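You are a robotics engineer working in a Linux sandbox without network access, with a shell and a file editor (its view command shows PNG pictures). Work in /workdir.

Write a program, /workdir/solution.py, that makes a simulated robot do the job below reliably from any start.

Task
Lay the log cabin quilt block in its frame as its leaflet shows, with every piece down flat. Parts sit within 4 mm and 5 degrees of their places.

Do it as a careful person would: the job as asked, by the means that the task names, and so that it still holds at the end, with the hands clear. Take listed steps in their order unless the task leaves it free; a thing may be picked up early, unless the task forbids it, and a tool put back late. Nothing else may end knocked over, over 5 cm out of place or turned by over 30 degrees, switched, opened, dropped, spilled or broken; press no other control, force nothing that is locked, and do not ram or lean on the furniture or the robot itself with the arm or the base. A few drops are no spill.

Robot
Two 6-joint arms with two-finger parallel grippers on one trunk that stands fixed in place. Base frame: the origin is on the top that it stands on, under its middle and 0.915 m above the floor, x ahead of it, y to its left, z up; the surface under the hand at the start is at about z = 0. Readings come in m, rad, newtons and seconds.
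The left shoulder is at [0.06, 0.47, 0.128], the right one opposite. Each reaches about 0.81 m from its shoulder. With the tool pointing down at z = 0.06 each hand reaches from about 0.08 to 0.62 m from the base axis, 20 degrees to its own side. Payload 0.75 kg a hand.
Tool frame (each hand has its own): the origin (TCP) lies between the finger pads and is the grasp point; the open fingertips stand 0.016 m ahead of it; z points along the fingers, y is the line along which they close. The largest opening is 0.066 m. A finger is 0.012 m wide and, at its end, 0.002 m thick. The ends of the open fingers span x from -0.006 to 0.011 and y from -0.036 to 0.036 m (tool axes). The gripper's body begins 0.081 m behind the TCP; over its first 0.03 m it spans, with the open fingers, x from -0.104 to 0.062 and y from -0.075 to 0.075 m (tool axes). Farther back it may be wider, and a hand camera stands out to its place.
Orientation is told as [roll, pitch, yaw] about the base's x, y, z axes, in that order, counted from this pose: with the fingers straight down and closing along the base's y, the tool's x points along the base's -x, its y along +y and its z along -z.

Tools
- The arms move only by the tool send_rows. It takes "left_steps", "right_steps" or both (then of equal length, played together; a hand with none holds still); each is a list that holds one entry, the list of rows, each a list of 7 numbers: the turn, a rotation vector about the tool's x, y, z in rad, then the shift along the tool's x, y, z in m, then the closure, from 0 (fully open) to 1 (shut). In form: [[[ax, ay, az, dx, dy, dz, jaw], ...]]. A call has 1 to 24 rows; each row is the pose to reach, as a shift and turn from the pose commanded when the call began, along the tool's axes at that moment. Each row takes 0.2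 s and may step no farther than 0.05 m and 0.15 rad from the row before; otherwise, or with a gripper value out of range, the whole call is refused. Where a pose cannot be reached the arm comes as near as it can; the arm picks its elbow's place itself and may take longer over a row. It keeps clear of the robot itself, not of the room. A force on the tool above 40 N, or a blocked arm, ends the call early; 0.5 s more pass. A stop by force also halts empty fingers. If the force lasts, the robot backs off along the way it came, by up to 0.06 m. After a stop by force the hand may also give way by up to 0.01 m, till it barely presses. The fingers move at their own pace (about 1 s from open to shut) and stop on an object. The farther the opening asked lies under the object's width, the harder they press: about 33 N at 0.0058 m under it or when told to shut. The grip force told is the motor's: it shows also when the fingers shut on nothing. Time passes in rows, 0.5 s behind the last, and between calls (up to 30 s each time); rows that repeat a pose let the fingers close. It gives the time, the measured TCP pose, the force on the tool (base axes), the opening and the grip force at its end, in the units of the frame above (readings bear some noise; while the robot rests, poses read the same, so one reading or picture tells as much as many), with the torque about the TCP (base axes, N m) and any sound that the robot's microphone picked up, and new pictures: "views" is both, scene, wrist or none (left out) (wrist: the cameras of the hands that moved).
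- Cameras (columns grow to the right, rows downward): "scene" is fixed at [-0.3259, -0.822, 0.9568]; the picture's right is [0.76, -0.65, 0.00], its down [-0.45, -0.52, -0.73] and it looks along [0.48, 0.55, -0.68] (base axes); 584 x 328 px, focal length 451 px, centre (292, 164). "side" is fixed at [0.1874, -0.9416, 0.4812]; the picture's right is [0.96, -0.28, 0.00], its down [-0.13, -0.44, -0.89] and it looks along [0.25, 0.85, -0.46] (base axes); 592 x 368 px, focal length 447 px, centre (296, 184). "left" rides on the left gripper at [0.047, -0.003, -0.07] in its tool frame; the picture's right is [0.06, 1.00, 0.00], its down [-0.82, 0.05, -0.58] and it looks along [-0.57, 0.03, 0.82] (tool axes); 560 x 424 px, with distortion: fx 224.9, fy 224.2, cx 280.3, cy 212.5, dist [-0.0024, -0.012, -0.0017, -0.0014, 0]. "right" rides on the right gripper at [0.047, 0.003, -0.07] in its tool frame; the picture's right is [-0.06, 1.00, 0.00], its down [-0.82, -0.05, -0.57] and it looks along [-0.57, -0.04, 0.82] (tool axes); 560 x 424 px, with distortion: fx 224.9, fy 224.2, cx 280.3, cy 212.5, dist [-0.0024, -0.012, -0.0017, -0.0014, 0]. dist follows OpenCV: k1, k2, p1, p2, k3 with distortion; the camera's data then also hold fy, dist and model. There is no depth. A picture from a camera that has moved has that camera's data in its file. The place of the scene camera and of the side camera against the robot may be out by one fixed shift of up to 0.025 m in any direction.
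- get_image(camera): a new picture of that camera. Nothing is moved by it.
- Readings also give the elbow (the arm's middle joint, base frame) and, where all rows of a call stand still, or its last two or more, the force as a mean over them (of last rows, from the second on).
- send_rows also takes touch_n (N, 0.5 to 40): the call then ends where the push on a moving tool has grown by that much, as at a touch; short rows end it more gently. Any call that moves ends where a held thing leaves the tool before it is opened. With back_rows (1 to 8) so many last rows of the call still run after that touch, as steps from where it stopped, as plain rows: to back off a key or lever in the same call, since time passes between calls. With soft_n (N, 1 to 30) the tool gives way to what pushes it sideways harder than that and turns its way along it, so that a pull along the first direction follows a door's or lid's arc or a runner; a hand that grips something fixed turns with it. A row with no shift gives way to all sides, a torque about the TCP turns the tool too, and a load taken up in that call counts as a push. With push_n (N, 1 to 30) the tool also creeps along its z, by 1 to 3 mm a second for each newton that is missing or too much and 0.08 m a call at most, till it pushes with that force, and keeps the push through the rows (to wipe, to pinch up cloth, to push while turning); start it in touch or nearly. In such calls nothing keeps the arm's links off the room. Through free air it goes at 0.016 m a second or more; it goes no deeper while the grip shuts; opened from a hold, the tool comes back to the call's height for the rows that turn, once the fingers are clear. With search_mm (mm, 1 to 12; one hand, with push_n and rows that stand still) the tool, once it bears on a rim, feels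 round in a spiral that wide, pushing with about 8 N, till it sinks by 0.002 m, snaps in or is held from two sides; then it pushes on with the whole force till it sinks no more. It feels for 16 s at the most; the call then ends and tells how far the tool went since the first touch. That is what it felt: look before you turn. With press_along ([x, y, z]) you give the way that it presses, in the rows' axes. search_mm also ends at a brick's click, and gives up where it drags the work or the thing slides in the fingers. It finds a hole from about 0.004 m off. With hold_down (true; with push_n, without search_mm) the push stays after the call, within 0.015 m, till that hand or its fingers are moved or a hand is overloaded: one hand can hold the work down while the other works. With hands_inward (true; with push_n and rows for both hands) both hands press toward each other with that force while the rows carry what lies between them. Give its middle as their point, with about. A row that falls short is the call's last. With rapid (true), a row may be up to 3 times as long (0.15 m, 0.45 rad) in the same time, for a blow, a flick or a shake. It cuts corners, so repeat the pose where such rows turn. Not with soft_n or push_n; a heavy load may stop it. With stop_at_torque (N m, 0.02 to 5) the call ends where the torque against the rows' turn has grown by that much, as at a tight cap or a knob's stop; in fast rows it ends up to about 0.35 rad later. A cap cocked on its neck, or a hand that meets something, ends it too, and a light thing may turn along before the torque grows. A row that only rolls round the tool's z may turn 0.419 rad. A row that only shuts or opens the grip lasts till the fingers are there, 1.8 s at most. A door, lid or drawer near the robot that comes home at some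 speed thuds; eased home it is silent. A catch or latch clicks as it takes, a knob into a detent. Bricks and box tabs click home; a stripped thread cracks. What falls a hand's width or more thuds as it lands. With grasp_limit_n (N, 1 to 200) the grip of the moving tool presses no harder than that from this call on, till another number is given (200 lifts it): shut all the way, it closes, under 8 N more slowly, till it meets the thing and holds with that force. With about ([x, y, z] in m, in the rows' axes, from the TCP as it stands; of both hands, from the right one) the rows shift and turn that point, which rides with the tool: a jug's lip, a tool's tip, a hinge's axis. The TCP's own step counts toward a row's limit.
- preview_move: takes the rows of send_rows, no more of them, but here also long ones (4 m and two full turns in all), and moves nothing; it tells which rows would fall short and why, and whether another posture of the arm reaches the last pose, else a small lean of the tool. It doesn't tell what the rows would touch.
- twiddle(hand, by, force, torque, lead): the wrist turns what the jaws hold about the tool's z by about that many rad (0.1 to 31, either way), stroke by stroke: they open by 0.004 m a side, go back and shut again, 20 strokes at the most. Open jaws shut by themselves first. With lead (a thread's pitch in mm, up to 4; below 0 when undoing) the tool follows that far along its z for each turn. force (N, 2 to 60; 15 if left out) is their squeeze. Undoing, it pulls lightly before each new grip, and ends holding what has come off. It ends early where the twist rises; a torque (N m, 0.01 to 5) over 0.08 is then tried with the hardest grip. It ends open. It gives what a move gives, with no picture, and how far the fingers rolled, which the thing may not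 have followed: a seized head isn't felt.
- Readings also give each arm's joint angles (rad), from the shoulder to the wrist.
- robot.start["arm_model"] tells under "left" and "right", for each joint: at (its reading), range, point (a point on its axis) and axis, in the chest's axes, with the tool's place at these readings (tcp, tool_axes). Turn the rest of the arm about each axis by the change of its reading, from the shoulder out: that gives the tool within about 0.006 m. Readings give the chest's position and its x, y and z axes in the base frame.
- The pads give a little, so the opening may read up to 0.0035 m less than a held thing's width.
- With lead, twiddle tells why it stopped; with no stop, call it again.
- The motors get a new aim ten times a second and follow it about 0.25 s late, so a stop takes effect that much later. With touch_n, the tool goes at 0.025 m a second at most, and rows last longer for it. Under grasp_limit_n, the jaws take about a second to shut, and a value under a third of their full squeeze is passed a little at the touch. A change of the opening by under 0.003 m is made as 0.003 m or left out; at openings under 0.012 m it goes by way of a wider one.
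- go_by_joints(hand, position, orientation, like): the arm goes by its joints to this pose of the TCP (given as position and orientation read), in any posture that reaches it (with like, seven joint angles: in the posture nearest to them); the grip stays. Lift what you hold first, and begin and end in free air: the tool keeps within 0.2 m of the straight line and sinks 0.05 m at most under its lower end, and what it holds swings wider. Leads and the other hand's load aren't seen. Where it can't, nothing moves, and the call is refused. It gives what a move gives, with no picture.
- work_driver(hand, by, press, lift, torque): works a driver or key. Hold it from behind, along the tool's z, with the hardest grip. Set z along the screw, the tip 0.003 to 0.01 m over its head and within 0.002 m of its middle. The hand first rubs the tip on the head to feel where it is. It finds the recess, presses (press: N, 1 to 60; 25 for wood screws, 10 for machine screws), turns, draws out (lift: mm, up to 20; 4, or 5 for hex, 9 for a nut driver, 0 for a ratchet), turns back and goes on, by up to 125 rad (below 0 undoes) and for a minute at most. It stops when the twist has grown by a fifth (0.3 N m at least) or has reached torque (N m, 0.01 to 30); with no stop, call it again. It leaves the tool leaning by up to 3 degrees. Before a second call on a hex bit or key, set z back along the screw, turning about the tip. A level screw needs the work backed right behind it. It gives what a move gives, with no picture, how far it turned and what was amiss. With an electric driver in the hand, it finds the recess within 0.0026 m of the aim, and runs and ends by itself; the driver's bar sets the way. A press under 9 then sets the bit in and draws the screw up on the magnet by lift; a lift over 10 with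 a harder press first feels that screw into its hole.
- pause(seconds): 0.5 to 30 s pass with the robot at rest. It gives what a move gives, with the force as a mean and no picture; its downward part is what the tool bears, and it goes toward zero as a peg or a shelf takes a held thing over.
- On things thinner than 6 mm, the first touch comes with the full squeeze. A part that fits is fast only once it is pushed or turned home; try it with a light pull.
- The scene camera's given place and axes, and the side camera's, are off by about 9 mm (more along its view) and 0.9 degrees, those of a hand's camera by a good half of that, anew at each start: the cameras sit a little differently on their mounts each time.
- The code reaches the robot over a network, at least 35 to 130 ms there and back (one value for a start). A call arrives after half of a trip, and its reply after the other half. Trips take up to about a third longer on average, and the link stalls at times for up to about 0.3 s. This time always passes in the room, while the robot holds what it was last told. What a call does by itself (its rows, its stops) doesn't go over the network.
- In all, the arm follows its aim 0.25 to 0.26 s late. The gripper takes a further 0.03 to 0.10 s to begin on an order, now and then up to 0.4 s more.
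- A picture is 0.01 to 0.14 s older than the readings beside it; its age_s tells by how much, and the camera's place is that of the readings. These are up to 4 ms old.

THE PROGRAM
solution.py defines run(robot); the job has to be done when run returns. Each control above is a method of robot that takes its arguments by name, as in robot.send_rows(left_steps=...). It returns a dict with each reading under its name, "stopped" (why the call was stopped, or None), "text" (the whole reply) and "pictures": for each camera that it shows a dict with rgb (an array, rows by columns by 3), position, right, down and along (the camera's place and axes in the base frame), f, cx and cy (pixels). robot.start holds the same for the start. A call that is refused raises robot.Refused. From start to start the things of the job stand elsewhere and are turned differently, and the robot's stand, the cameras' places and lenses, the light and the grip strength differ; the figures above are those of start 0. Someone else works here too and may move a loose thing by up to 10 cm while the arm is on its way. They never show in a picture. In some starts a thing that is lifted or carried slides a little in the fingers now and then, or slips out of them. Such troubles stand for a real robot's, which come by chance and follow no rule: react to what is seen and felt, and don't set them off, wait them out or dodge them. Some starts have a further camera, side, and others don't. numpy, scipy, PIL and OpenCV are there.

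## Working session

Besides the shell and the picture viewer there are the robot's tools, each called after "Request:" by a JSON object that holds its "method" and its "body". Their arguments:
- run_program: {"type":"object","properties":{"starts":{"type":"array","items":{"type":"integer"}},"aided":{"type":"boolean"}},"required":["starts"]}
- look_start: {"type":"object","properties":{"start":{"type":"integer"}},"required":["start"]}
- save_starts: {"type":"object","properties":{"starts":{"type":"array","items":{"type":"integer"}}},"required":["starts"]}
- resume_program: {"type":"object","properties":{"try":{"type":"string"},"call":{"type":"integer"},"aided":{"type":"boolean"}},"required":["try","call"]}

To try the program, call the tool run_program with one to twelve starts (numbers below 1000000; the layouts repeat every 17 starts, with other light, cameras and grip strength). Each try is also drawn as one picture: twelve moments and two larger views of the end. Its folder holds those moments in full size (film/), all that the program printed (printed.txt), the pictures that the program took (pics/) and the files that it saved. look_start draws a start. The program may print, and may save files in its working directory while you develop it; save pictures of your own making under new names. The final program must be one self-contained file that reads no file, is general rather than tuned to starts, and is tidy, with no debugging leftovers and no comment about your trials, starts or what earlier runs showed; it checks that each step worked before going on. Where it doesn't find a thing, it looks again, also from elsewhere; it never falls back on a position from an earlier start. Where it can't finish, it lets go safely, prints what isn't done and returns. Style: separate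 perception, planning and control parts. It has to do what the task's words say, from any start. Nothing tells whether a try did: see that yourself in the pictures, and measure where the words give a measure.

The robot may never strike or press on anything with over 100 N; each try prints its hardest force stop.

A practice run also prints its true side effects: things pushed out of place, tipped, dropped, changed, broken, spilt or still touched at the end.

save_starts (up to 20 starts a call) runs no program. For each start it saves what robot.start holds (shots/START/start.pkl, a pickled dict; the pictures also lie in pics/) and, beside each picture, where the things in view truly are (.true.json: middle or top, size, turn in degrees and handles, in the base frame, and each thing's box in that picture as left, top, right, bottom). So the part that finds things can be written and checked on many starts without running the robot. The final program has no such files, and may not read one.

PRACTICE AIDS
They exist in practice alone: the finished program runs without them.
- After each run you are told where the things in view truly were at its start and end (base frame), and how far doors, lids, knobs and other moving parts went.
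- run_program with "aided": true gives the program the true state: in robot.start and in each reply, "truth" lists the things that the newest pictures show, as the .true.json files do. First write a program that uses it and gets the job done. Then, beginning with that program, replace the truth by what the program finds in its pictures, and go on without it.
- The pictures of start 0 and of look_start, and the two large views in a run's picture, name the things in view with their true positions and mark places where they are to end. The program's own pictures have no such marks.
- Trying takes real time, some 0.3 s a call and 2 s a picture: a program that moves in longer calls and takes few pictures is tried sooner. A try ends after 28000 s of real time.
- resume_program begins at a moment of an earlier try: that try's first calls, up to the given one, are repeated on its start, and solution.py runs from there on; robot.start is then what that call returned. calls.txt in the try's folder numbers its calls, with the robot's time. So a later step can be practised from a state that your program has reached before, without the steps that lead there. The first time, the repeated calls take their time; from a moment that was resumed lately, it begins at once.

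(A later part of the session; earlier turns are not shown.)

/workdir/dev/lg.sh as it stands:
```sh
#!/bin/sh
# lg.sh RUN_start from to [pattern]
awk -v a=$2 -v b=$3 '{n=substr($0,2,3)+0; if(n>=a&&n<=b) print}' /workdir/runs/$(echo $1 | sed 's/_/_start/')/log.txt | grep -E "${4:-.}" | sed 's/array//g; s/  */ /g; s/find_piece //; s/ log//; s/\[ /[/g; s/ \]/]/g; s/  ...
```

Request:
{"method": "run_program", "body": {"starts": [325,331,332,333,335,336,337,338,339,340,341,342], "aided": false}}

```text
start 325: the program ran to its end; ended at 671 s after 394 calls; force stops 0; side effects: none; picture: runs/041_start325/film.png
truly, at the start (base frame, m): quilt block frame middle [0.213, -0.119, 0.012], turned -88.0 degrees; long blue log middle [0.255, 0.303, 0.013], turned -10.0 degrees; short blue log middle [0.21, 0.129, 0.013], turned -10.0 degrees; long pink log middle [0.243, 0.184, 0.013], turned -10.0 degrees; short pink log middle [0.283, 0.237, 0.013], turned -10.0 degrees; long purple log middle [0.366, -0.49, 0.017], turned 11.0 degrees; short purple log middle [0.236, -0.333, 0.017], turned 11.0 degrees; long yellow log middle [0.352, -0.37, 0.017], turned 11.0 degrees; short yellow log middle [0.247, -0.453, 0.017], turned 11.0 degrees; long green log middle [0.376, -0.426, 0.021], turned 11.0 degrees; short green log middle [0.223, -0.396, 0.021], turned 11.0 degrees; long cream log middle [0.364, -0.306, 0.021], turned 11.0 degrees; short cream log middle [0.153, 0.261, 0.021], turned -10.0 degrees; red hearth square middle [0.235, -0.516, 0.025], turned 11.0 degrees; sugar packet middle [0.52, 0.031, 0.01], turned -98.0 degrees; cocoa packet middle [0.511, -0.034, 0.01], turned -98.0 degrees
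truly, at the end (base frame, m): quilt block frame middle [0.213, -0.118, 0.012], turned -88.0 degrees; long blue log middle [0.21, -0.03, 0.024], turned 2.0 degrees; short blue log middle [0.125, -0.133, 0.024], turned 92.0 degrees; long pink log middle [0.23, -0.206, 0.024], turned 2.0 degrees; short pink log middle [0.301, -0.115, 0.024], turned 92.0 degrees; long purple log middle [0.211, -0.054, 0.028], turned 2.0 degrees; short purple log middle [0.15, -0.134, 0.028], turned 92.0 degrees; long yellow log middle [0.228, -0.181, 0.028], turned 2.0 degrees; short yellow log middle [0.277, -0.115, 0.028], turned 92.0 degrees; long green log middle [0.212, -0.079, 0.032], turned 2.0 degrees; short green log middle [0.174, -0.131, 0.032], turned 92.0 degrees; long cream log middle [0.226, -0.157, 0.032], turned 2.0 degrees; short cream log middle [0.252, -0.117, 0.032], turned 92.0 degrees; red hearth square middle [0.213, -0.119, 0.036], turned 1.0 degrees; long log tray middle [0.238, 0.212, 0.007], turned -100.0 degrees; short log tray middle [0.306, -0.413, 0.007], turned -79.0 degrees
truly, parts that move: first island drawer slides from 0 (shut) to 400 (open) mm: 0 at the start, 0 to 0 on the way, 0 at the end; second island drawer slides from 0 (shut) to 400 (open) mm: 0 at the start, 0 to 0 on the way, 0 at the end
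The quilt block is laid.

start 331: the program ran to its end; ended at 696 s after 406 calls; force stops 0; side effects: none; picture: runs/041_start331/film.png
truly, at the start (base frame, m): quilt block frame middle [0.24, -0.078, 0.012], turned -94.0 degrees; long blue log middle [0.28, 0.31, 0.013], turned 1.0 degrees; short blue log middle [0.272, 0.129, 0.013], turned 1.0 degrees; long pink log middle [0.293, 0.19, 0.013], turned 1.0 degrees; short pink log middle [0.322, 0.251, 0.013], turned 1.0 degrees; long purple log middle [0.394, -0.46, 0.017], turned 18.0 degrees; short purple log middle [0.247, -0.319, 0.017], turned 18.0 degrees; long yellow log middle [0.366, -0.343, 0.017], turned 18.0 degrees; short yellow log middle [0.272, -0.437, 0.017], turned 18.0 degrees; long green log middle [0.397, -0.396, 0.021], turned 18.0 degrees; short green log middle [0.242, -0.384, 0.021], turned 18.0 degrees; long cream log middle [0.371, -0.278, 0.021], turned 18.0 degrees; short cream log middle [0.19, 0.248, 0.021], turned 1.0 degrees; red hearth square middle [0.268, -0.502, 0.025], turned 18.0 degrees; short log tray middle [0.326, -0.391, 0.007], turned -72.0 degrees; jar candle middle [0.58, -0.377, 0.073], turned -90.0 degrees
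truly, at the end (base frame, m): quilt block frame middle [0.24, -0.079, 0.012], turned -94.0 degrees; long blue log middle [0.247, 0.009, 0.024], turned -4.0 degrees; short blue log middle [0.151, -0.083, 0.024], turned 86.0 degrees; long pink log middle [0.245, -0.167, 0.024], turned -4.0 degrees; short pink log middle [0.328, -0.085, 0.024], turned 86.0 degrees; long purple log middle [0.246, -0.015, 0.028], turned -4.0 degrees; short purple log middle [0.175, -0.086, 0.028], turned 86.0 degrees; long yellow log middle [0.247, -0.143, 0.028], turned -4.0 degrees; short yellow log middle [0.303, -0.083, 0.028], turned 86.0 degrees; long green log middle [0.242, -0.04, 0.032], turned -4.0 degrees; short green log middle [0.2, -0.088, 0.032], turned 86.0 degrees; long cream log middle [0.248, -0.119, 0.032], turned -4.0 degrees; short cream log middle [0.279, -0.082, 0.032], turned 86.0 degrees; red hearth square middle [0.24, -0.08, 0.036], turned -4.0 degrees; short log tray middle [0.326, -0.391, 0.007], turned -72.0 degrees; long log tray middle [0.282, 0.217, 0.007], turned -89.0 degrees
truly, parts that move: first island drawer slides from 0 (shut) to 400 (open) mm: 0 at the start, 0 to 0 on the way, 0 at the end; second island drawer slides from 0 (shut) to 400 (open) mm: 0 at the start, 0 to 0 on the way, 0 at the end
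The quilt block is laid.

start 332: the program ran to its end; ended at 717 s after 398 calls; force stops 0; side effects: none; picture: runs/041_start332/film.png
truly, at the start (base frame, m): quilt block frame middle [0.243, -0.129, 0.012], turned 8.0 degrees; long blue log middle [0.246, 0.292, 0.013], turned 1.0 degrees; short blue log middle [0.237, 0.112, 0.013], turned 1.0 degrees; long pink log middle [0.258, 0.172, 0.013], turned 1.0 degrees; short pink log middle [0.287, 0.233, 0.013], turned 1.0 degrees; long purple log middle [0.357, -0.507, 0.017], turned 3.0 degrees; short purple log middle [0.252, -0.332, 0.017], turned 3.0 degrees; long yellow log middle [0.361, -0.387, 0.017], turned 3.0 degrees; short yellow log middle [0.245, -0.452, 0.017], turned 3.0 degrees; long green log middle [0.377, -0.446, 0.021], turned 3.0 degrees; short green log middle [0.23, -0.393, 0.021], turned 3.0 degrees; long cream log middle [0.383, -0.326, 0.021], turned 3.0 degrees; short cream log middle [0.155, 0.23, 0.021], turned 1.0 degrees; red hearth square middle [0.224, -0.513, 0.025], turned 3.0 degrees; short log tray middle [0.31, -0.422, 0.007], turned -87.0 degrees; long log tray middle [0.248, 0.199, 0.007], turned -89.0 degrees
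truly, at the end (base frame, m): quilt block frame middle [0.243, -0.128, 0.012], turned 7.0 degrees; long blue log middle [0.232, -0.041, 0.024], turned 7.0 degrees; short blue log middle [0.157, -0.151, 0.024], turned 97.0 degrees; long pink log middle [0.267, -0.214, 0.024], turned 7.0 degrees; short pink log middle [0.33, -0.116, 0.024], turned 97.0 degrees; long purple log middle [0.236, -0.065, 0.028], turned 7.0 degrees; short purple log middle [0.181, -0.149, 0.028], turned 97.0 degrees; long yellow log middle [0.262, -0.19, 0.028], turned 7.0 degrees; short yellow log middle [0.306, -0.12, 0.028], turned 97.0 degrees; long green log middle [0.237, -0.09, 0.032], turned 7.0 degrees; short green log middle [0.206, -0.146, 0.032], turned 97.0 degrees; long cream log middle [0.259, -0.166, 0.032], turned 7.0 degrees; short cream log middle [0.282, -0.124, 0.032], turned 97.0 degrees; red hearth square middle [0.244, -0.128, 0.036], turned 6.0 degrees; long log tray middle [0.248, 0.199, 0.007], turned -89.0 degrees; short log tray middle [0.31, -0.422, 0.007], turned -87.0 degrees
The quilt block is laid.

start 333: the program ran to its end; ended at 800 s after 446 calls; force stops 0; side effects: none; picture: runs/041_start333/film.png
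truly, at the start (base frame, m): quilt block frame middle [0.219, -0.059, 0.012], turned -179.0 degrees; long blue log middle [0.26, 0.327, 0.013], turned -8.0 degrees; short blue log middle [0.223, 0.15, 0.013], turned -8.0 degrees; long pink log middle [0.253, 0.206, 0.013], turned -8.0 degrees; short pink log middle [0.292, 0.262, 0.013], turned -8.0 degrees; long purple log middle [0.378, -0.422, 0.017], turned 1.0 degrees; short purple log middle [0.28, -0.243, 0.017], turned 1.0 degrees; long yellow log middle [0.387, -0.302, 0.017], turned 1.0 degrees; short yellow log middle [0.268, -0.363, 0.017], turned 1.0 degrees; long green log middle [0.4, -0.362, 0.021], turned 1.0 degrees; short green log middle [0.256, -0.303, 0.021], turned 1.0 degrees; long cream log middle [0.411, -0.242, 0.021], turned 1.0 degrees; short cream log middle [0.161, 0.28, 0.021], turned -8.0 degrees; red hearth square middle [0.245, -0.424, 0.025], turned 1.0 degrees; short log tray middle [0.334, -0.336, 0.007], turned -89.0 degrees; long log tray middle [0.247, 0.234, 0.007], turned -98.0 degrees
truly, at the end (base frame, m): quilt block frame middle [0.219, -0.059, 0.012], turned -180.0 degrees; long blue log middle [0.219, 0.029, 0.024], turned 0.0 degrees; short blue log middle [0.131, -0.071, 0.024], turned 90.0 degrees; long pink log middle [0.233, -0.147, 0.024], turned 0.0 degrees; short pink log middle [0.307, -0.057, 0.024], turned 90.0 degrees; long purple log middle [0.218, 0.005, 0.028], turned 0.0 degrees; short purple log middle [0.155, -0.071, 0.028], turned 90.0 degrees; long yellow log middle [0.23, -0.122, 0.028], turned 0.0 degrees; short yellow log middle [0.283, -0.057, 0.028], turned 90.0 degrees; long green log middle [0.219, -0.02, 0.032], turned 0.0 degrees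; short green log middle [0.18, -0.071, 0.032], turned 90.0 degrees; long cream log middle [0.231, -0.098, 0.032], turned 0.0 degrees; short cream log middle [0.258, -0.059, 0.032], turned 90.0 degrees; red hearth square middle [0.219, -0.06, 0.036], turned 0.0 degrees; long log tray middle [0.247, 0.234, 0.007], turned -98.0 degrees; short log tray middle [0.334, -0.336, 0.007], turned -89.0 degrees
truly, parts that move: first island drawer slides from 0 (shut) to 400 (open) mm: 0 at the start, 0 to 0 on the way, 0 at the end; second island drawer slides from 0 (shut) to 400 (open) mm: 0 at the start, 0 to 0 on the way, 0 at the end
Mishap: the right arm stopped: stopped in row 8 (right hand): the held thing left the tool; the commanded pose is now the measured one.
Mishap: the right arm stopped: stopped in row 8 (right hand): the held thing left the tool; the commanded pose is now the measured one.
Mishap: the right arm stopped: stopped in row 8 (right hand): the held thing left the tool; the commanded pose is now the measured one.
The quilt block is laid.

start 335: the program ran to its end; ended at 779 s after 431 calls; force stops 0; side effects: none; picture: runs/041_start335/film.png
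truly, at the start (base frame, m): quilt block frame middle [0.283, -0.09, 0.012], turned -101.0 degrees; long blue log middle [0.292, 0.309, 0.013], turned -8.0 degrees; short blue log middle [0.255, 0.132, 0.013], turned -8.0 degrees; long pink log middle [0.285, 0.189, 0.013], turned -8.0 degrees; short pink log middle [0.323, 0.244, 0.013], turned -8.0 degrees; long purple log middle [0.349, -0.489, 0.017], turned -1.0 degrees; short purple log middle [0.256, -0.307, 0.017], turned -1.0 degrees; long yellow log middle [0.361, -0.369, 0.017], turned -1.0 degrees; short yellow log middle [0.241, -0.427, 0.017], turned -1.0 degrees; long green log middle [0.373, -0.429, 0.021], turned -1.0 degrees; short green log middle [0.23, -0.367, 0.021], turned -1.0 degrees; long cream log middle [0.387, -0.309, 0.021], turned -1.0 degrees; short cream log middle [0.192, 0.262, 0.021], turned -8.0 degrees; red hearth square middle [0.216, -0.487, 0.025], turned -1.0 degrees; long log tray middle [0.279, 0.217, 0.007], turned -98.0 degrees; short log tray middle [0.307, -0.401, 0.007], turned -91.0 degrees
truly, at the end (base frame, m): quilt block frame middle [0.283, -0.09, 0.012], turned -101.0 degrees; long blue log middle [0.3, -0.003, 0.024], turned -11.0 degrees; short blue log middle [0.194, -0.084, 0.024], turned 79.0 degrees; long pink log middle [0.279, -0.179, 0.024], turned -11.0 degrees; short pink log middle [0.37, -0.105, 0.024], turned 79.0 degrees; long purple log middle [0.297, -0.027, 0.028], turned -11.0 degrees; short purple log middle [0.218, -0.089, 0.028], turned 79.0 degrees; long yellow log middle [0.283, -0.154, 0.028], turned -11.0 degrees; short yellow log middle [0.346, -0.101, 0.028], turned 79.0 degrees; long green log middle [0.292, -0.051, 0.032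], turned -11.0 degrees; short green log middle [0.243, -0.094, 0.032], turned 79.0 degrees; long cream log middle [0.288, -0.13, 0.032], turned -11.0 degrees; short cream log middle [0.321, -0.098, 0.032], turned 79.0 degrees; red hearth square middle [0.282, -0.089, 0.036], turned -12.0 degrees; short log tray middle [0.307, -0.401, 0.007], turned -91.0 degrees; long log tray middle [0.279, 0.217, 0.007], turned -98.0 degrees
Mishap: the right arm stopped: stopped in row 7 (right hand): the held thing left the tool; the commanded pose is now the measured one.
Mishap: the right arm stopped: stopped in row 9 (right hand): the held thing left the tool; the commanded pose is now the measured one.
The quilt block is laid.

start 336: the program ran to its end; ended at 691 s after 390 calls; force stops 0; side effects: none; picture: runs/041_start336/film.png
truly, at the start (base frame, m): quilt block frame middle [0.294, -0.08, 0.012], turned -92.0 degrees; long blue log middle [0.26, 0.294, 0.013], turned 7.0 degrees; short blue log middle [0.269, 0.114, 0.013], turned 7.0 degrees; long pink log middle [0.284, 0.176, 0.013], turned 7.0 degrees; short pink log middle [0.307, 0.239, 0.013], turned 7.0 degrees; long purple log middle [0.345, -0.452, 0.017], turned 1.0 degrees; short purple log middle [0.244, -0.274, 0.017], turned 1.0 degrees; long yellow log middle [0.352, -0.332, 0.017], turned 1.0 degrees; short yellow log middle [0.234, -0.395, 0.017], turned 1.0 degrees; long green log middle [0.366, -0.391, 0.021], turned 1.0 degrees; short green log middle [0.221, -0.335, 0.021], turned 1.0 degrees; long cream log middle [0.375, -0.271, 0.021], turned 1.0 degrees; short cream log middle [0.176, 0.224, 0.021], turned 7.0 degrees; red hearth square middle [0.212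, -0.455, 0.025], turned 1.0 degrees; short log tray middle [0.3, -0.366, 0.007], turned -89.0 degrees; long log tray middle [0.271, 0.202, 0.007], turned -83.0 degrees
truly, at the end (base frame, m): quilt block frame middle [0.294, -0.08, 0.012], turned -92.0 degrees; long blue log middle [0.296, 0.009, 0.024], turned -2.0 degrees; short blue log middle [0.205, -0.09, 0.024], turned 88.0 degrees; long pink log middle [0.304, -0.168, 0.024], turned -2.0 degrees; short pink log middle [0.382, -0.081, 0.024], turned 88.0 degrees; long purple log middle [0.297, -0.016, 0.028], turned -2.0 degrees; short purple log middle [0.23, -0.09, 0.028], turned 88.0 degrees; long yellow log middle [0.303, -0.144, 0.028], turned -2.0 degrees; short yellow log middle [0.357, -0.082, 0.028], turned 88.0 degrees; long green log middle [0.296, -0.041, 0.032], turned -2.0 degrees; short green log middle [0.254, -0.092, 0.032], turned 88.0 degrees; long cream log middle [0.305, -0.119, 0.032], turned -2.0 degrees; short cream log middle [0.333, -0.081, 0.032], turned 88.0 degrees; red hearth square middle [0.293, -0.079, 0.036], turned -2.0 degrees; short log tray middle [0.3, -0.366, 0.007], turned -89.0 degrees; long log tray middle [0.271, 0.202, 0.007], turned -83.0 degrees
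The quilt block is laid.

start 337: the program ran to its end; ended at 661 s after 391 calls; force stops 0; side effects: none; picture: runs/041_start337/film.png
truly, at the start (base frame, m): quilt block frame middle [0.247, -0.1, 0.012], turned 169.0 degrees; long blue log middle [0.255, 0.301, 0.013], turned -11.0 degrees; short blue log middle [0.21, 0.127, 0.013], turned -11.0 degrees; long pink log middle [0.243, 0.181, 0.013], turned -11.0 degrees; short pink log middle [0.283, 0.235, 0.013], turned -11.0 degrees; long purple log middle [0.382, -0.486, 0.017], turned 7.0 degrees; short purple log middle [0.265, -0.319, 0.017], turned 7.0 degrees; long yellow log middle [0.377, -0.365, 0.017], turned 7.0 degrees; short yellow log middle [0.266, -0.439, 0.017], turned 7.0 degrees; long green log middle [0.397, -0.423, 0.021], turned 7.0 degrees; short green log middle [0.247, -0.381, 0.021], turned 7.0 degrees; long cream log middle [0.395, -0.303, 0.021], turned 7.0 degrees; short cream log middle [0.154, 0.26, 0.021], turned -11.0 degrees; red hearth square middle [0.25, -0.502, 0.025], turned 7.0 degrees; long log tray middle [0.238, 0.21, 0.007], turned -101.0 degrees; cocoa packet middle [0.511, -0.034, 0.01], turned -98.0 degrees
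truly, at the end (base frame, m): quilt block frame middle [0.248, -0.1, 0.012], turned 169.0 degrees; long blue log middle [0.264, -0.013, 0.024], turned -11.0 degrees; short blue log middle [0.159, -0.096, 0.024], turned 79.0 degrees; long pink log middle [0.243, -0.189, 0.024], turned -11.0 degrees; short pink log middle [0.334, -0.117, 0.024], turned 79.0 degrees; long purple log middle [0.261, -0.038, 0.028], turned -11.0 degrees; short purple log middle [0.183, -0.1, 0.028], turned 79.0 degrees; long yellow log middle [0.247, -0.165, 0.028], turned -11.0 degrees; short yellow log middle [0.31, -0.113, 0.028], turned 79.0 degrees; long green log middle [0.255, -0.062, 0.032], turned -11.0 degrees; short green log middle [0.207, -0.105, 0.032], turned 79.0 degrees; long cream log middle [0.252, -0.141, 0.032], turned -11.0 degrees; short cream log middle [0.286, -0.108, 0.032], turned 79.0 degrees; red hearth square middle [0.249, -0.102, 0.036], turned -10.0 degrees; long log tray middle [0.238, 0.21, 0.007], turned -101.0 degrees; short log tray middle [0.329, -0.405, 0.007], turned -83.0 degrees
truly, parts that move: first island drawer slides from 0 (shut) to 400 (open) mm: 0 at the start, 0 to 0 on the way, 0 at the end; second island drawer slides from 0 (shut) to 400 (open) mm: 0 at the start, 0 to 0 on the way, 0 at the end
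Mishap: the short pink log is not where it was.
The quilt block is laid.

start 338: the program ran to its end; ended at 692 s after 395 calls; force stops 0; side effects: none; picture: runs/041_start338/film.png
truly, at the start (base frame, m): quilt block frame middle [0.244, -0.08, 0.012], turned -86.0 degrees; long blue log middle [0.241, 0.316, 0.013], turned 2.0 degrees; short blue log middle [0.235, 0.135, 0.013], turned 2.0 degrees; long pink log middle [0.255, 0.196, 0.013], turned 2.0 degrees; short pink log middle [0.283, 0.257, 0.013], turned 2.0 degrees; long purple log middle [0.394, -0.442, 0.017], turned 1.0 degrees; short purple log middle [0.296, -0.262, 0.017], turned 1.0 degrees; long yellow log middle [0.402, -0.321, 0.017], turned 1.0 degrees; short yellow log middle [0.284, -0.383, 0.017], turned 1.0 degrees; long green log middle [0.416, -0.381, 0.021], turned 1.0 degrees; short green log middle [0.271, -0.323, 0.021], turned 1.0 degrees; long cream log middle [0.427, -0.261, 0.021], turned 1.0 degrees; short cream log middle [0.151, 0.252, 0.021], turned 2.0 degrees; red hearth square middle [0.261, -0.443, 0.025], turned 1.0 degrees; jar candle middle [0.58, -0.377, 0.073], turned -90.0 degrees; short log tray middle [0.35, -0.355, 0.007], turned -89.0 degrees
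truly, at the end (base frame, m): quilt block frame middle [0.244, -0.079, 0.012], turned -86.0 degrees; long blue log middle [0.239, 0.009, 0.024], turned 4.0 degrees; short blue log middle [0.157, -0.097, 0.024], turned 94.0 degrees; long pink log middle [0.262, -0.166, 0.024], turned 4.0 degrees; short pink log middle [0.332, -0.072, 0.024], turned 94.0 degrees; long purple log middle [0.241, -0.015, 0.028], turned 4.0 degrees; short purple log middle [0.182, -0.096, 0.028], turned 94.0 degrees; long yellow log middle [0.26, -0.142, 0.028], turned 4.0 degrees; short yellow log middle [0.308, -0.075, 0.028], turned 94.0 degrees; long green log middle [0.242, -0.04, 0.032], turned 4.0 degrees; short green log middle [0.206, -0.095, 0.032], turned 94.0 degrees; long cream log middle [0.257, -0.117, 0.032], turned 4.0 degrees; short cream log middle [0.284, -0.077, 0.032], turned 94.0 degrees; red hearth square middle [0.246, -0.079, 0.036], turned 4.0 degrees; long log tray middle [0.244, 0.223, 0.007], turned -88.0 degrees; short log tray middle [0.35, -0.355, 0.007], turned -89.0 degrees
truly, parts that move: second island drawer slides from 0 (shut) to 400 (open) mm: 0 at the start, 0 to 0 on the way, 0 at the end
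The quilt block is laid.

start 339: the program ran to its end; ended at 802 s after 454 calls; force stops 0; side effects: none; picture: runs/041_start339/film.png
truly, at the start (base frame, m): quilt block frame middle [0.217, -0.081, 0.012], turned -99.0 degrees; long blue log middle [0.232, 0.321, 0.013], turned 14.0 degrees; short blue log middle [0.264, 0.143, 0.013], turned 14.0 degrees; long pink log middle [0.271, 0.207, 0.013], turned 14.0 degrees; short pink log middle [0.286, 0.272, 0.013], turned 14.0 degrees; long purple log middle [0.385, -0.48, 0.017], turned 8.0 degrees; short purple log middle [0.264, -0.316, 0.017], turned 8.0 degrees; long yellow log middle [0.378, -0.36, 0.017], turned 8.0 degrees; short yellow log middle [0.269, -0.436, 0.017], turned 8.0 degrees; long green log middle [0.399, -0.417, 0.021], turned 8.0 degrees; short green log middle [0.248, -0.379, 0.021], turned 8.0 degrees; long cream log middle [0.394, -0.297, 0.021], turned 8.0 degrees; short cream log middle [0.157, 0.241, 0.021], turned 14.0 degrees; red hearth square middle [0.254, -0.499, 0.025], turned 8.0 degrees; sugar packet middle [0.52, 0.031, 0.01], turned -98.0 degrees; mint tea packet middle [0.529, 0.1, 0.01], turned -98.0 degrees
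truly, at the end (base frame, m): quilt block frame middle [0.217, -0.082, 0.012], turned -99.0 degrees; long blue log middle [0.232, 0.006, 0.024], turned -9.0 degrees; short blue log middle [0.128, -0.08, 0.024], turned 81.0 degrees; long pink log middle [0.216, -0.171, 0.024], turned -9.0 degrees; short pink log middle [0.304, -0.096, 0.024], turned 81.0 degrees; long purple log middle [0.229, -0.019, 0.028], turned -9.0 degrees; short purple log middle [0.153, -0.083, 0.028], turned 81.0 degrees; long yellow log middle [0.219, -0.146, 0.028], turned -9.0 degrees; short yellow log middle [0.28, -0.091, 0.028], turned 81.0 degrees; long green log middle [0.223, -0.043, 0.032], turned -9.0 degrees; short green log middle [0.177, -0.088, 0.032], turned 81.0 degrees; long cream log middle [0.222, -0.122, 0.032], turned -9.0 degrees; short cream log middle [0.256, -0.088, 0.032], turned 81.0 degrees; red hearth square middle [0.217, -0.082, 0.036], turned -10.0 degrees; long log tray middle [0.255, 0.231, 0.007], turned -76.0 degrees; short log tray middle [0.33, -0.4, 0.007], turned -82.0 degrees
Mishap: the right arm stopped: stopped in row 10 (right hand): the held thing left the tool; the commanded pose is now the measured one.
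Mishap: the right arm stopped: stopped in row 7 (right hand): the held thing left the tool; the commanded pose is now the measured one.
Mishap: the long yellow log does not sit well.
The quilt block is laid.

start 340: the program ran to its end; ended at 713 s after 416 calls; force stops 0; side effects: none; picture: runs/041_start340/film.png
truly, at the start (base frame, m): quilt block frame middle [0.255, -0.1, 0.012], turned -1.0 degrees; long blue log middle [0.259, 0.295, 0.013], turned 1.0 degrees; short blue log middle [0.251, 0.114, 0.013], turned 1.0 degrees; long pink log middle [0.272, 0.175, 0.013], turned 1.0 degrees; short pink log middle [0.3, 0.235, 0.013], turned 1.0 degrees; long purple log middle [0.372, -0.479, 0.017], turned 7.0 degrees; short purple log middle [0.255, -0.312, 0.017], turned 7.0 degrees; long yellow log middle [0.367, -0.359, 0.017], turned 7.0 degrees; short yellow log middle [0.256, -0.433, 0.017], turned 7.0 degrees; long green log middle [0.387, -0.417, 0.021], turned 7.0 degrees; short green log middle [0.237, -0.375, 0.021], turned 7.0 degrees; long cream log middle [0.385, -0.297, 0.021], turned 7.0 degrees; short cream log middle [0.168, 0.233, 0.021], turned 1.0 degrees; red hearth square middle [0.24, -0.495, 0.025], turned 7.0 degrees; long log tray middle [0.261, 0.202, 0.007], turned -89.0 degrees; sugar packet middle [0.52, 0.031, 0.01], turned -98.0 degrees
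truly, at the end (base frame, m): quilt block frame middle [0.255, -0.099, 0.012], turned -1.0 degrees; long blue log middle [0.257, -0.011, 0.024], turned -1.0 degrees; short blue log middle [0.167, -0.109, 0.024], turned 89.0 degrees; long pink log middle [0.266, -0.188, 0.024], turned -1.0 degrees; short pink log middle [0.343, -0.101, 0.024], turned 89.0 degrees; long purple log middle [0.257, -0.035, 0.028], turned -1.0 degrees; short purple log middle [0.191, -0.109, 0.028], turned 89.0 degrees; long yellow log middle [0.265, -0.163, 0.028], turned -1.0 degrees; short yellow log middle [0.319, -0.101, 0.028], turned 89.0 degrees; long green log middle [0.256, -0.06, 0.032], turned -1.0 degrees; short green log middle [0.216, -0.111, 0.032], turned 89.0 degrees; long cream log middle [0.265, -0.139, 0.032], turned -1.0 degrees; short cream log middle [0.294, -0.1, 0.032], turned 89.0 degrees; red hearth square middle [0.253, -0.101, 0.036], turned -1.0 degrees; long log tray middle [0.261, 0.202, 0.007], turned -89.0 degrees; short log tray middle [0.319, -0.398, 0.007], turned -83.0 degrees
Mishap: the right arm stopped: stopped in row 9 (right hand): the held thing left the tool; the commanded pose is now the measured one.
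Mishap: the short green log does not go down.
The quilt block is laid.

start 341: the program ran to its end; ended at 702 s after 391 calls; force stops 0; side effects: none; picture: runs/041_start341/film.png
truly, at the start (base frame, m): quilt block frame middle [0.287, -0.096, 0.012], turned -9.0 degrees; long blue log middle [0.243, 0.298, 0.013], turned 1.0 degrees; short blue log middle [0.236, 0.118, 0.013], turned 1.0 degrees; long pink log middle [0.256, 0.178, 0.013], turned 1.0 degrees; short pink log middle [0.285, 0.239, 0.013], turned 1.0 degrees; long purple log middle [0.374, -0.503, 0.017], turned -1.0 degrees; short purple log middle [0.282, -0.322, 0.017], turned -1.0 degrees; long yellow log middle [0.387, -0.384, 0.017], turned -1.0 degrees; short yellow log middle [0.266, -0.441, 0.017], turned -1.0 degrees; long green log middle [0.398, -0.444, 0.021], turned -1.0 degrees; short green log middle [0.256, -0.381, 0.021], turned -1.0 degrees; long cream log middle [0.413, -0.324, 0.021], turned -1.0 degrees; short cream log middle [0.153, 0.236, 0.021], turned 1.0 degrees; red hearth square middle [0.241, -0.501, 0.025], turned -1.0 degrees; sugar packet middle [0.52, 0.031, 0.01], turned -98.0 degrees; cocoa packet middle [0.511, -0.034, 0.01], turned -98.0 degrees
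truly, at the end (base frame, m): quilt block frame middle [0.287, -0.096, 0.012], turned -9.0 degrees; long blue log middle [0.302, -0.009, 0.024], turned -9.0 degrees; short blue log middle [0.199, -0.093, 0.024], turned 81.0 degrees; long pink log middle [0.286, -0.185, 0.024], turned -9.0 degrees; short pink log middle [0.375, -0.11, 0.024], turned 81.0 degrees; long purple log middle [0.298, -0.033, 0.028], turned -9.0 degrees; short purple log middle [0.223, -0.098, 0.028], turned 81.0 degrees; long yellow log middle [0.289, -0.161, 0.028], turned -9.0 degrees; short yellow log middle [0.35, -0.108, 0.028], turned 81.0 degrees; long green log middle [0.294, -0.058, 0.032], turned -9.0 degrees; short green log middle [0.247, -0.103, 0.032], turned 81.0 degrees; long cream log middle [0.291, -0.137, 0.032], turned -9.0 degrees; short cream log middle [0.326, -0.103, 0.032], turned 81.0 degrees; red hearth square middle [0.289, -0.095, 0.036], turned -9.0 degrees; long log tray middle [0.245, 0.205, 0.007], turned -89.0 degrees; short log tray middle [0.333, -0.416, 0.007], turned -91.0 degrees
Mishap: the long blue log is not where it was.
The quilt block is laid.

start 342: the program ran to its end; ended at 711 s after 406 calls; force stops 0; side effects: none; picture: runs/041_start342/film.png
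truly, at the start (base frame, m): quilt block frame middle [0.213, -0.119, 0.012], turned -88.0 degrees; long blue log middle [0.255, 0.303, 0.013], turned -10.0 degrees; short blue log middle [0.21, 0.129, 0.013], turned -10.0 degrees; long pink log middle [0.243, 0.184, 0.013], turned -10.0 degrees; short pink log middle [0.283, 0.237, 0.013], turned -10.0 degrees; long purple log middle [0.366, -0.49, 0.017], turned 11.0 degrees; short purple log middle [0.236, -0.333, 0.017], turned 11.0 degrees; long yellow log middle [0.352, -0.37, 0.017], turned 11.0 degrees; short yellow log middle [0.247, -0.453, 0.017], turned 11.0 degrees; long green log middle [0.376, -0.426, 0.021], turned 11.0 degrees; short green log middle [0.223, -0.396, 0.021], turned 11.0 degrees; long cream log middle [0.364, -0.306, 0.021], turned 11.0 degrees; short cream log middle [0.153, 0.261, 0.021], turned -10.0 degrees; red hearth square middle [0.235, -0.516, 0.025], turned 11.0 degrees; short log tray middle [0.306, -0.413, 0.007], turned -79.0 degrees; cocoa packet middle [0.511, -0.034, 0.01], turned -98.0 degrees
truly, at the end (base frame, m): quilt block frame middle [0.213, -0.119, 0.012], turned -88.0 degrees; long blue log middle [0.21, -0.031, 0.024], turned 2.0 degrees; short blue log middle [0.125, -0.135, 0.024], turned 92.0 degrees; long pink log middle [0.229, -0.207, 0.024], turned 2.0 degrees; short pink log middle [0.301, -0.114, 0.024], turned 92.0 degrees; long purple log middle [0.209, -0.055, 0.028], turned 2.0 degrees; short purple log middle [0.15, -0.133, 0.028], turned 92.0 degrees; long yellow log middle [0.227, -0.182, 0.028], turned 2.0 degrees; short yellow log middle [0.277, -0.117, 0.028], turned 92.0 degrees; long green log middle [0.211, -0.08, 0.032],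 turned 2.0 degrees; short green log middle [0.174, -0.133, 0.032], turned 92.0 degrees; long cream log middle [0.226, -0.158, 0.032], turned 2.0 degrees; short cream log middle [0.252, -0.118, 0.032], turned 93.0 degrees; red hearth square middle [0.214, -0.119, 0.036], turned 0.0 degrees; long log tray middle [0.238, 0.212, 0.007], turned -100.0 degrees; short log tray middle [0.306, -0.413, 0.007], turned -79.0 degrees
Mishap: the long blue log does not go down.
Mishap: the long blue log does not go down.
The quilt block is laid.
```

```bash
cd /workdir; W=170 dev/lg.sh 041_342 19 62 | grep -v GRASP | head -70; for s in 041_340 040_323 041_339 040_317; do n=$(grep -n "Mishap: the .* \(does not\|frame is\)" runs/${s/_/_start}/log.txt | head -1 | sed 's/.*\[ *\([0-9]*\) .*/\1/'); echo "== $s $n"; done; grep -h "Mishap" runs/041_start340/log.txt runs/040_start323/log.txt runs/041_start339/log.txt runs/040_start317/log.txt | cut -c1-100
```

```text
[19 36] find_on_tray e2 long blue 1.4035248128479152 (([256., 312.3, 16.1]), ([0., 0., -11.2]), 0)
[19 36] find_on_tray e2 short blue 1.418636170850157 (([209.3, 136.3, 15.3]), ([0., 0., -11.2]), 0)
[19 36] find_on_tray e2 long pink 1.4652227298530445 (([242.4, 191.1, 17.9]), ([0., 0., -11.2]), 0)
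[19 36] find_on_tray e2 short pink 1.485200620890187 (([286.1, 244.5, 15.2]), ([0., 0., -11.2]), 0)
[19 36] find_on_tray e2 short cream 1.347724797224722 (([154.1, 269.7, 28.3]), ([0., 0., -11.6]), 0)
[19 36] PICK left long blue
[20 43] move l [182.6 326.8 89.6] -11 miss [-0. 0.1 -1.1 0.1 0. 0.2] calls 1 op 41.0
[21 43] follow long blue True L553 e0.97 c1.00 ends[0.5, 1.0] rel [-0.2 7. -0.5 -0.2 -0.1 0.7] chi 1.9 at [254.6 304.9 17.1] -11.1
[22 45] move l [254.6 304.9 50.6] -11 miss [-0.6 -0.2 -0.7 0.1 -0. -0.1] calls 1 op 41.0
[23 45] print long blue top [0.98] [-1.3 -1.1 1.6 -0.6 0.2 -0.1]
[23 45] REACH_DOWN left long blue
[24 47] move l [253.2 304.4 46.4] -11 miss [-0.3 -0. -0.1 0. -0. -0.1] calls 1 op 41.0
[25 50] move l [253.2 304.3 33.4] -11 miss [1.4 0.3 -0.1 -0. -0. -0.] calls 1 op 41.0
[26 51] settle miss [0.7 0.1 -0.1 0.1 -0. 0.1] calls 1
[28 55] move l [254.2 303.7 84.2] -11 miss [0.3 0.2 -0.5 0.2 -0.1 0.1] calls 1 op 23.4
[28 55] INSERT left long blue
[29 59] move l [155. -34.6 87.8] 2 miss [0.1 -0.3 2. 0.2 -0.1 -0.2] calls 1 op 23.4
[30 59] held [0.97] [-1.4 0. 9.1 0.2 0.2 -0.1] 
[30 59] follow frame True L492 e0.63 c0.59 ends[0.76, 0.67] rel [-1.7 0.5 -2.6 -0.4 0.1 -0.1] chi 2.3 at [218.1 -118.7 0.] 2.5
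[31 62] move l [212.8 -34.5 53.8] 3 miss [-0.3 -0.5 -0.6 0.1 -0.1 0.1] calls 1 op 23.4
[32 62] held [0.97] [-1.3 -0. 7.7 -0.5 0.2 -0.] SLID 1.4
[32 62] follow frame True L235 e0.87 c1.00 ends[0.8, 0.24] rel [-0.2 0.3 -0.5 -0.1 -0. -0.] chi 0.7 at [218.4 -119. 0.] 2.4
[33 66] move l [218.3 -34.8 41.3] 2 miss [0.4 -0.6 3.3 -0.4 0.1 -0.] calls 1 op 23.4
[34 66] held [0.63, 0.97] [-1.2 -0. 7.8 -0.9 -2.8 -0.1] 
[34 66] follow frame True L218 e0.86 c0.97 ends[0.72] rel [0. -0.1 -0.1 -0. 0. -0.] chi 0.3 at [218.4 -119. 0.] 2.5
[34 66] MISFIT along 3.1 outward [-5. -4.8] up [10.3 0.5]
[34 66] PRINT Mishap: the long blue does not go down.
[34 66] INSERT left long blue
[35 71] move l [155. -37.7 89.] 3 miss [0.6 2.3 -0.5 0.4 -0. -0.] calls 1 op 23.4
[36 71] held [0.97] [-1.2 -0.1 7.7 -1. -2.7 -0.1] 
[36 71] follow frame True L575 e0.72 c0.85 ends[0.88, 0.83] rel [-0. -0. -0.1 0. 0.1 -0.] chi 0.5 at [218.5 -119.1 0.] 2.5
[37 74] move l [213.9 -35.2 55.1] 3 miss [0. -0.1 -0.7 0.3 0.3 0.1] calls 1 op 23.4
[38 74] held [0.97] [-1.2 -0.1 7.8 -1. -2.7 -0.1] 
[38 74] follow frame True L238 e0.90 c0.99 ends[0.9, 0.22] rel [-0. -0.5 -0.1 -0.1 0. -0.] chi 1.1 at [218.4 -118.8 0.] 2.6
[39 78] move l [218.8 -34.7 41.2] 3 miss [-0.1 0.2 3.4 -0.3 -0.1 -0.1] calls 1 op 23.4
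[40 78] held [0.65, 0.97] [-1.1 -0.1 8. -1.4 -5.5 -0.3] 
[40 78] follow frame True L219 e0.90 c0.97 ends[0.98, 0.18] rel [-0.1 0.4 -0.1 -0.1 0. -0.] chi 0.5 at [218.5 -119.2 0.] 2.6
[40 78] MISFIT along 2.6 outward [-4. -3.] up [10.5 0.6]
[40 78] PRINT Mishap: the long blue does not go down.
[40 78] INSERT left long blue
[41 82] move l [155. -38.4 88.7] 3 miss [-0.8 0.9 -0.1 -0.1 0. -0.2] calls 1 op 23.4
[42 82] held [0.97] [-1. -0.1 7.8 -1.5 -5.5 -0.3] 
[42 82] follow frame False L736 e0.48 c0.89 ends[0.88, 0.25] rel [0.2 -0.4 -0.1 -0.1 0. 0.1] chi 0.8 at [218.3 -119.1 0.] 2.5
[42 82] follow frame True L563 e0.89 c0.99 ends[0.97, 1.0] rel [5.9 0.3 -2.2 -0.1 0.1 0.1] chi 3.5 at [213.7 -120.5 0.] 2.6
[43 85] move l [209.7 -36.6 54.9] 3 miss [0.7 -1.3 -0.9 -0.1 0. -0.1] calls 1 op 23.4
[44 85] held [0.97] [-1.1 -0.1 7.9 -1.5 -5.5 -0.3] 
[44 85] follow frame True L246 e0.88 c0.98 ends[0.5, 0.51] rel [-0.4 0.2 -0.5 -0. 0. -0.] chi 1.2 at [214.1 -120.7 0.] 2.6
[45 89] move l [215.2 -36.6 41.1] 3 miss [-2.8 -0.9 0.2 -0.3 0.3 -0.3] calls 1 op 23.4
[46 89] held [0.97] [-1.1 -0.1 8. -1.4 -5.6 -0.3] 
[46 89] follow frame True L246 e0.76 c0.96 ends[0.25, 0.46] rel [-0.5 0.2 -0.1 -0. 0. 0.] chi 0.7 at [214.6 -120.9 0.] 2.5
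[46 89] MISFIT along -1.1 outward [-5. -4.2] up [2.2 3.]
[47 91] move l [215.7 -36.8 41.1] 3 miss [-3.3 0.5 0.7 0.1 0.1 -0.2] calls 1 op 23.4
[47 91] PUSH_OUT left long blue
[47 91] LET_GO
[50 94] held [0.97] [-2.7 -0.1 4.5 -1.8 -6. -0.] 
[50 94] follow frame True L234 e0.77 c0.97 ends[0.25, 0.64] rel [0. -0.2 -0. -0. 0. -0.1] chi 0.4 at [214.7 -120.7 0.] 2.6
[50 94] MISFIT along -1.1 outward [-3.8 -3.7] up [0.6 -1.5]
[51 96] move l [215.2 -31.3 42.1] 3 miss [-1.1 -1.4 -0.6 -0.5 -0.1 -0.2] calls 1 op 23.4
[52 96] held [0.97] [-2.7 -0.2 4.5 -2.2 -6.5 -0.2] 
[52 96] follow frame True L251 e0.92 c0.96 ends[1.0, 0.33] rel [-0.7 0.1 -0.1 -0. 0. 0.1] chi 0.9 at [215.2 -120.7 0.] 2.5
[52 96] MISFIT along -1.8 outward [-0.6 0.2] up [0.3 -1.6]
[52 96] LET_GO
[53 97] CHECK left long blue
[54 100] move l [134.8 -35.7 97.] 2 miss [0.6 1.4 -0.5 0.1 0.2 -0.1] calls 1 op 36.3
[55 100] follow frame True L1057 e0.99 c0.96 ends[0.98, 1.0] rel [1.6 0.2 -0.9 0. 0.3 -0.1] chi 2.6 at [213.6 -121. 0.] 2.6
[55 100] print long blue top [0.99] [1.8 0. -1.9 -1.2 -0.4 0.]
[55 100] MISFIT along 0.9 outward [-0.3 0.1] up [-1.1 -2.2]
[55 100] PICK left short blue
[56 103] move l [152.1 138.6 88.] -10 miss [1.8 0.3 -0.6 -0.1 -0.1 -0.] calls 1 op 40.2
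[57 103] follow short blue True L529 e0.98 c0.99 ends[0.62, 1.0] rel [1.3 1.6 -1.2 0. 0. 0.5] chi 0.9 at [211.6 126.1 13.4] -10.5
== 041_340 317
== 040_323 234
== 041_339 272
== 040_317 241
[219   379] PRINT Mishap: the right arm stopped: stopped in row 9 (right hand): the held thing left 
[317   543] PRINT Mishap: the short green log does not go down.
[ 50    88] PRINT Mishap: the short blue log is not where it was.
[234   409] PRINT Mishap: the long yellow log does not go down.
[113   213] PRINT Mishap: the right arm stopped: stopped in row 10 (right hand): the held thing left
[219   402] PRINT Mishap: the right arm stopped: stopped in row 7 (right hand): the held thing left 
[272   491] PRINT Mishap: the long yellow log does not sit well.
[134   236] PRINT Mishap: the frame is not where it was.
[241   413] PRINT Mishap: the long yellow log does not sit well.
```

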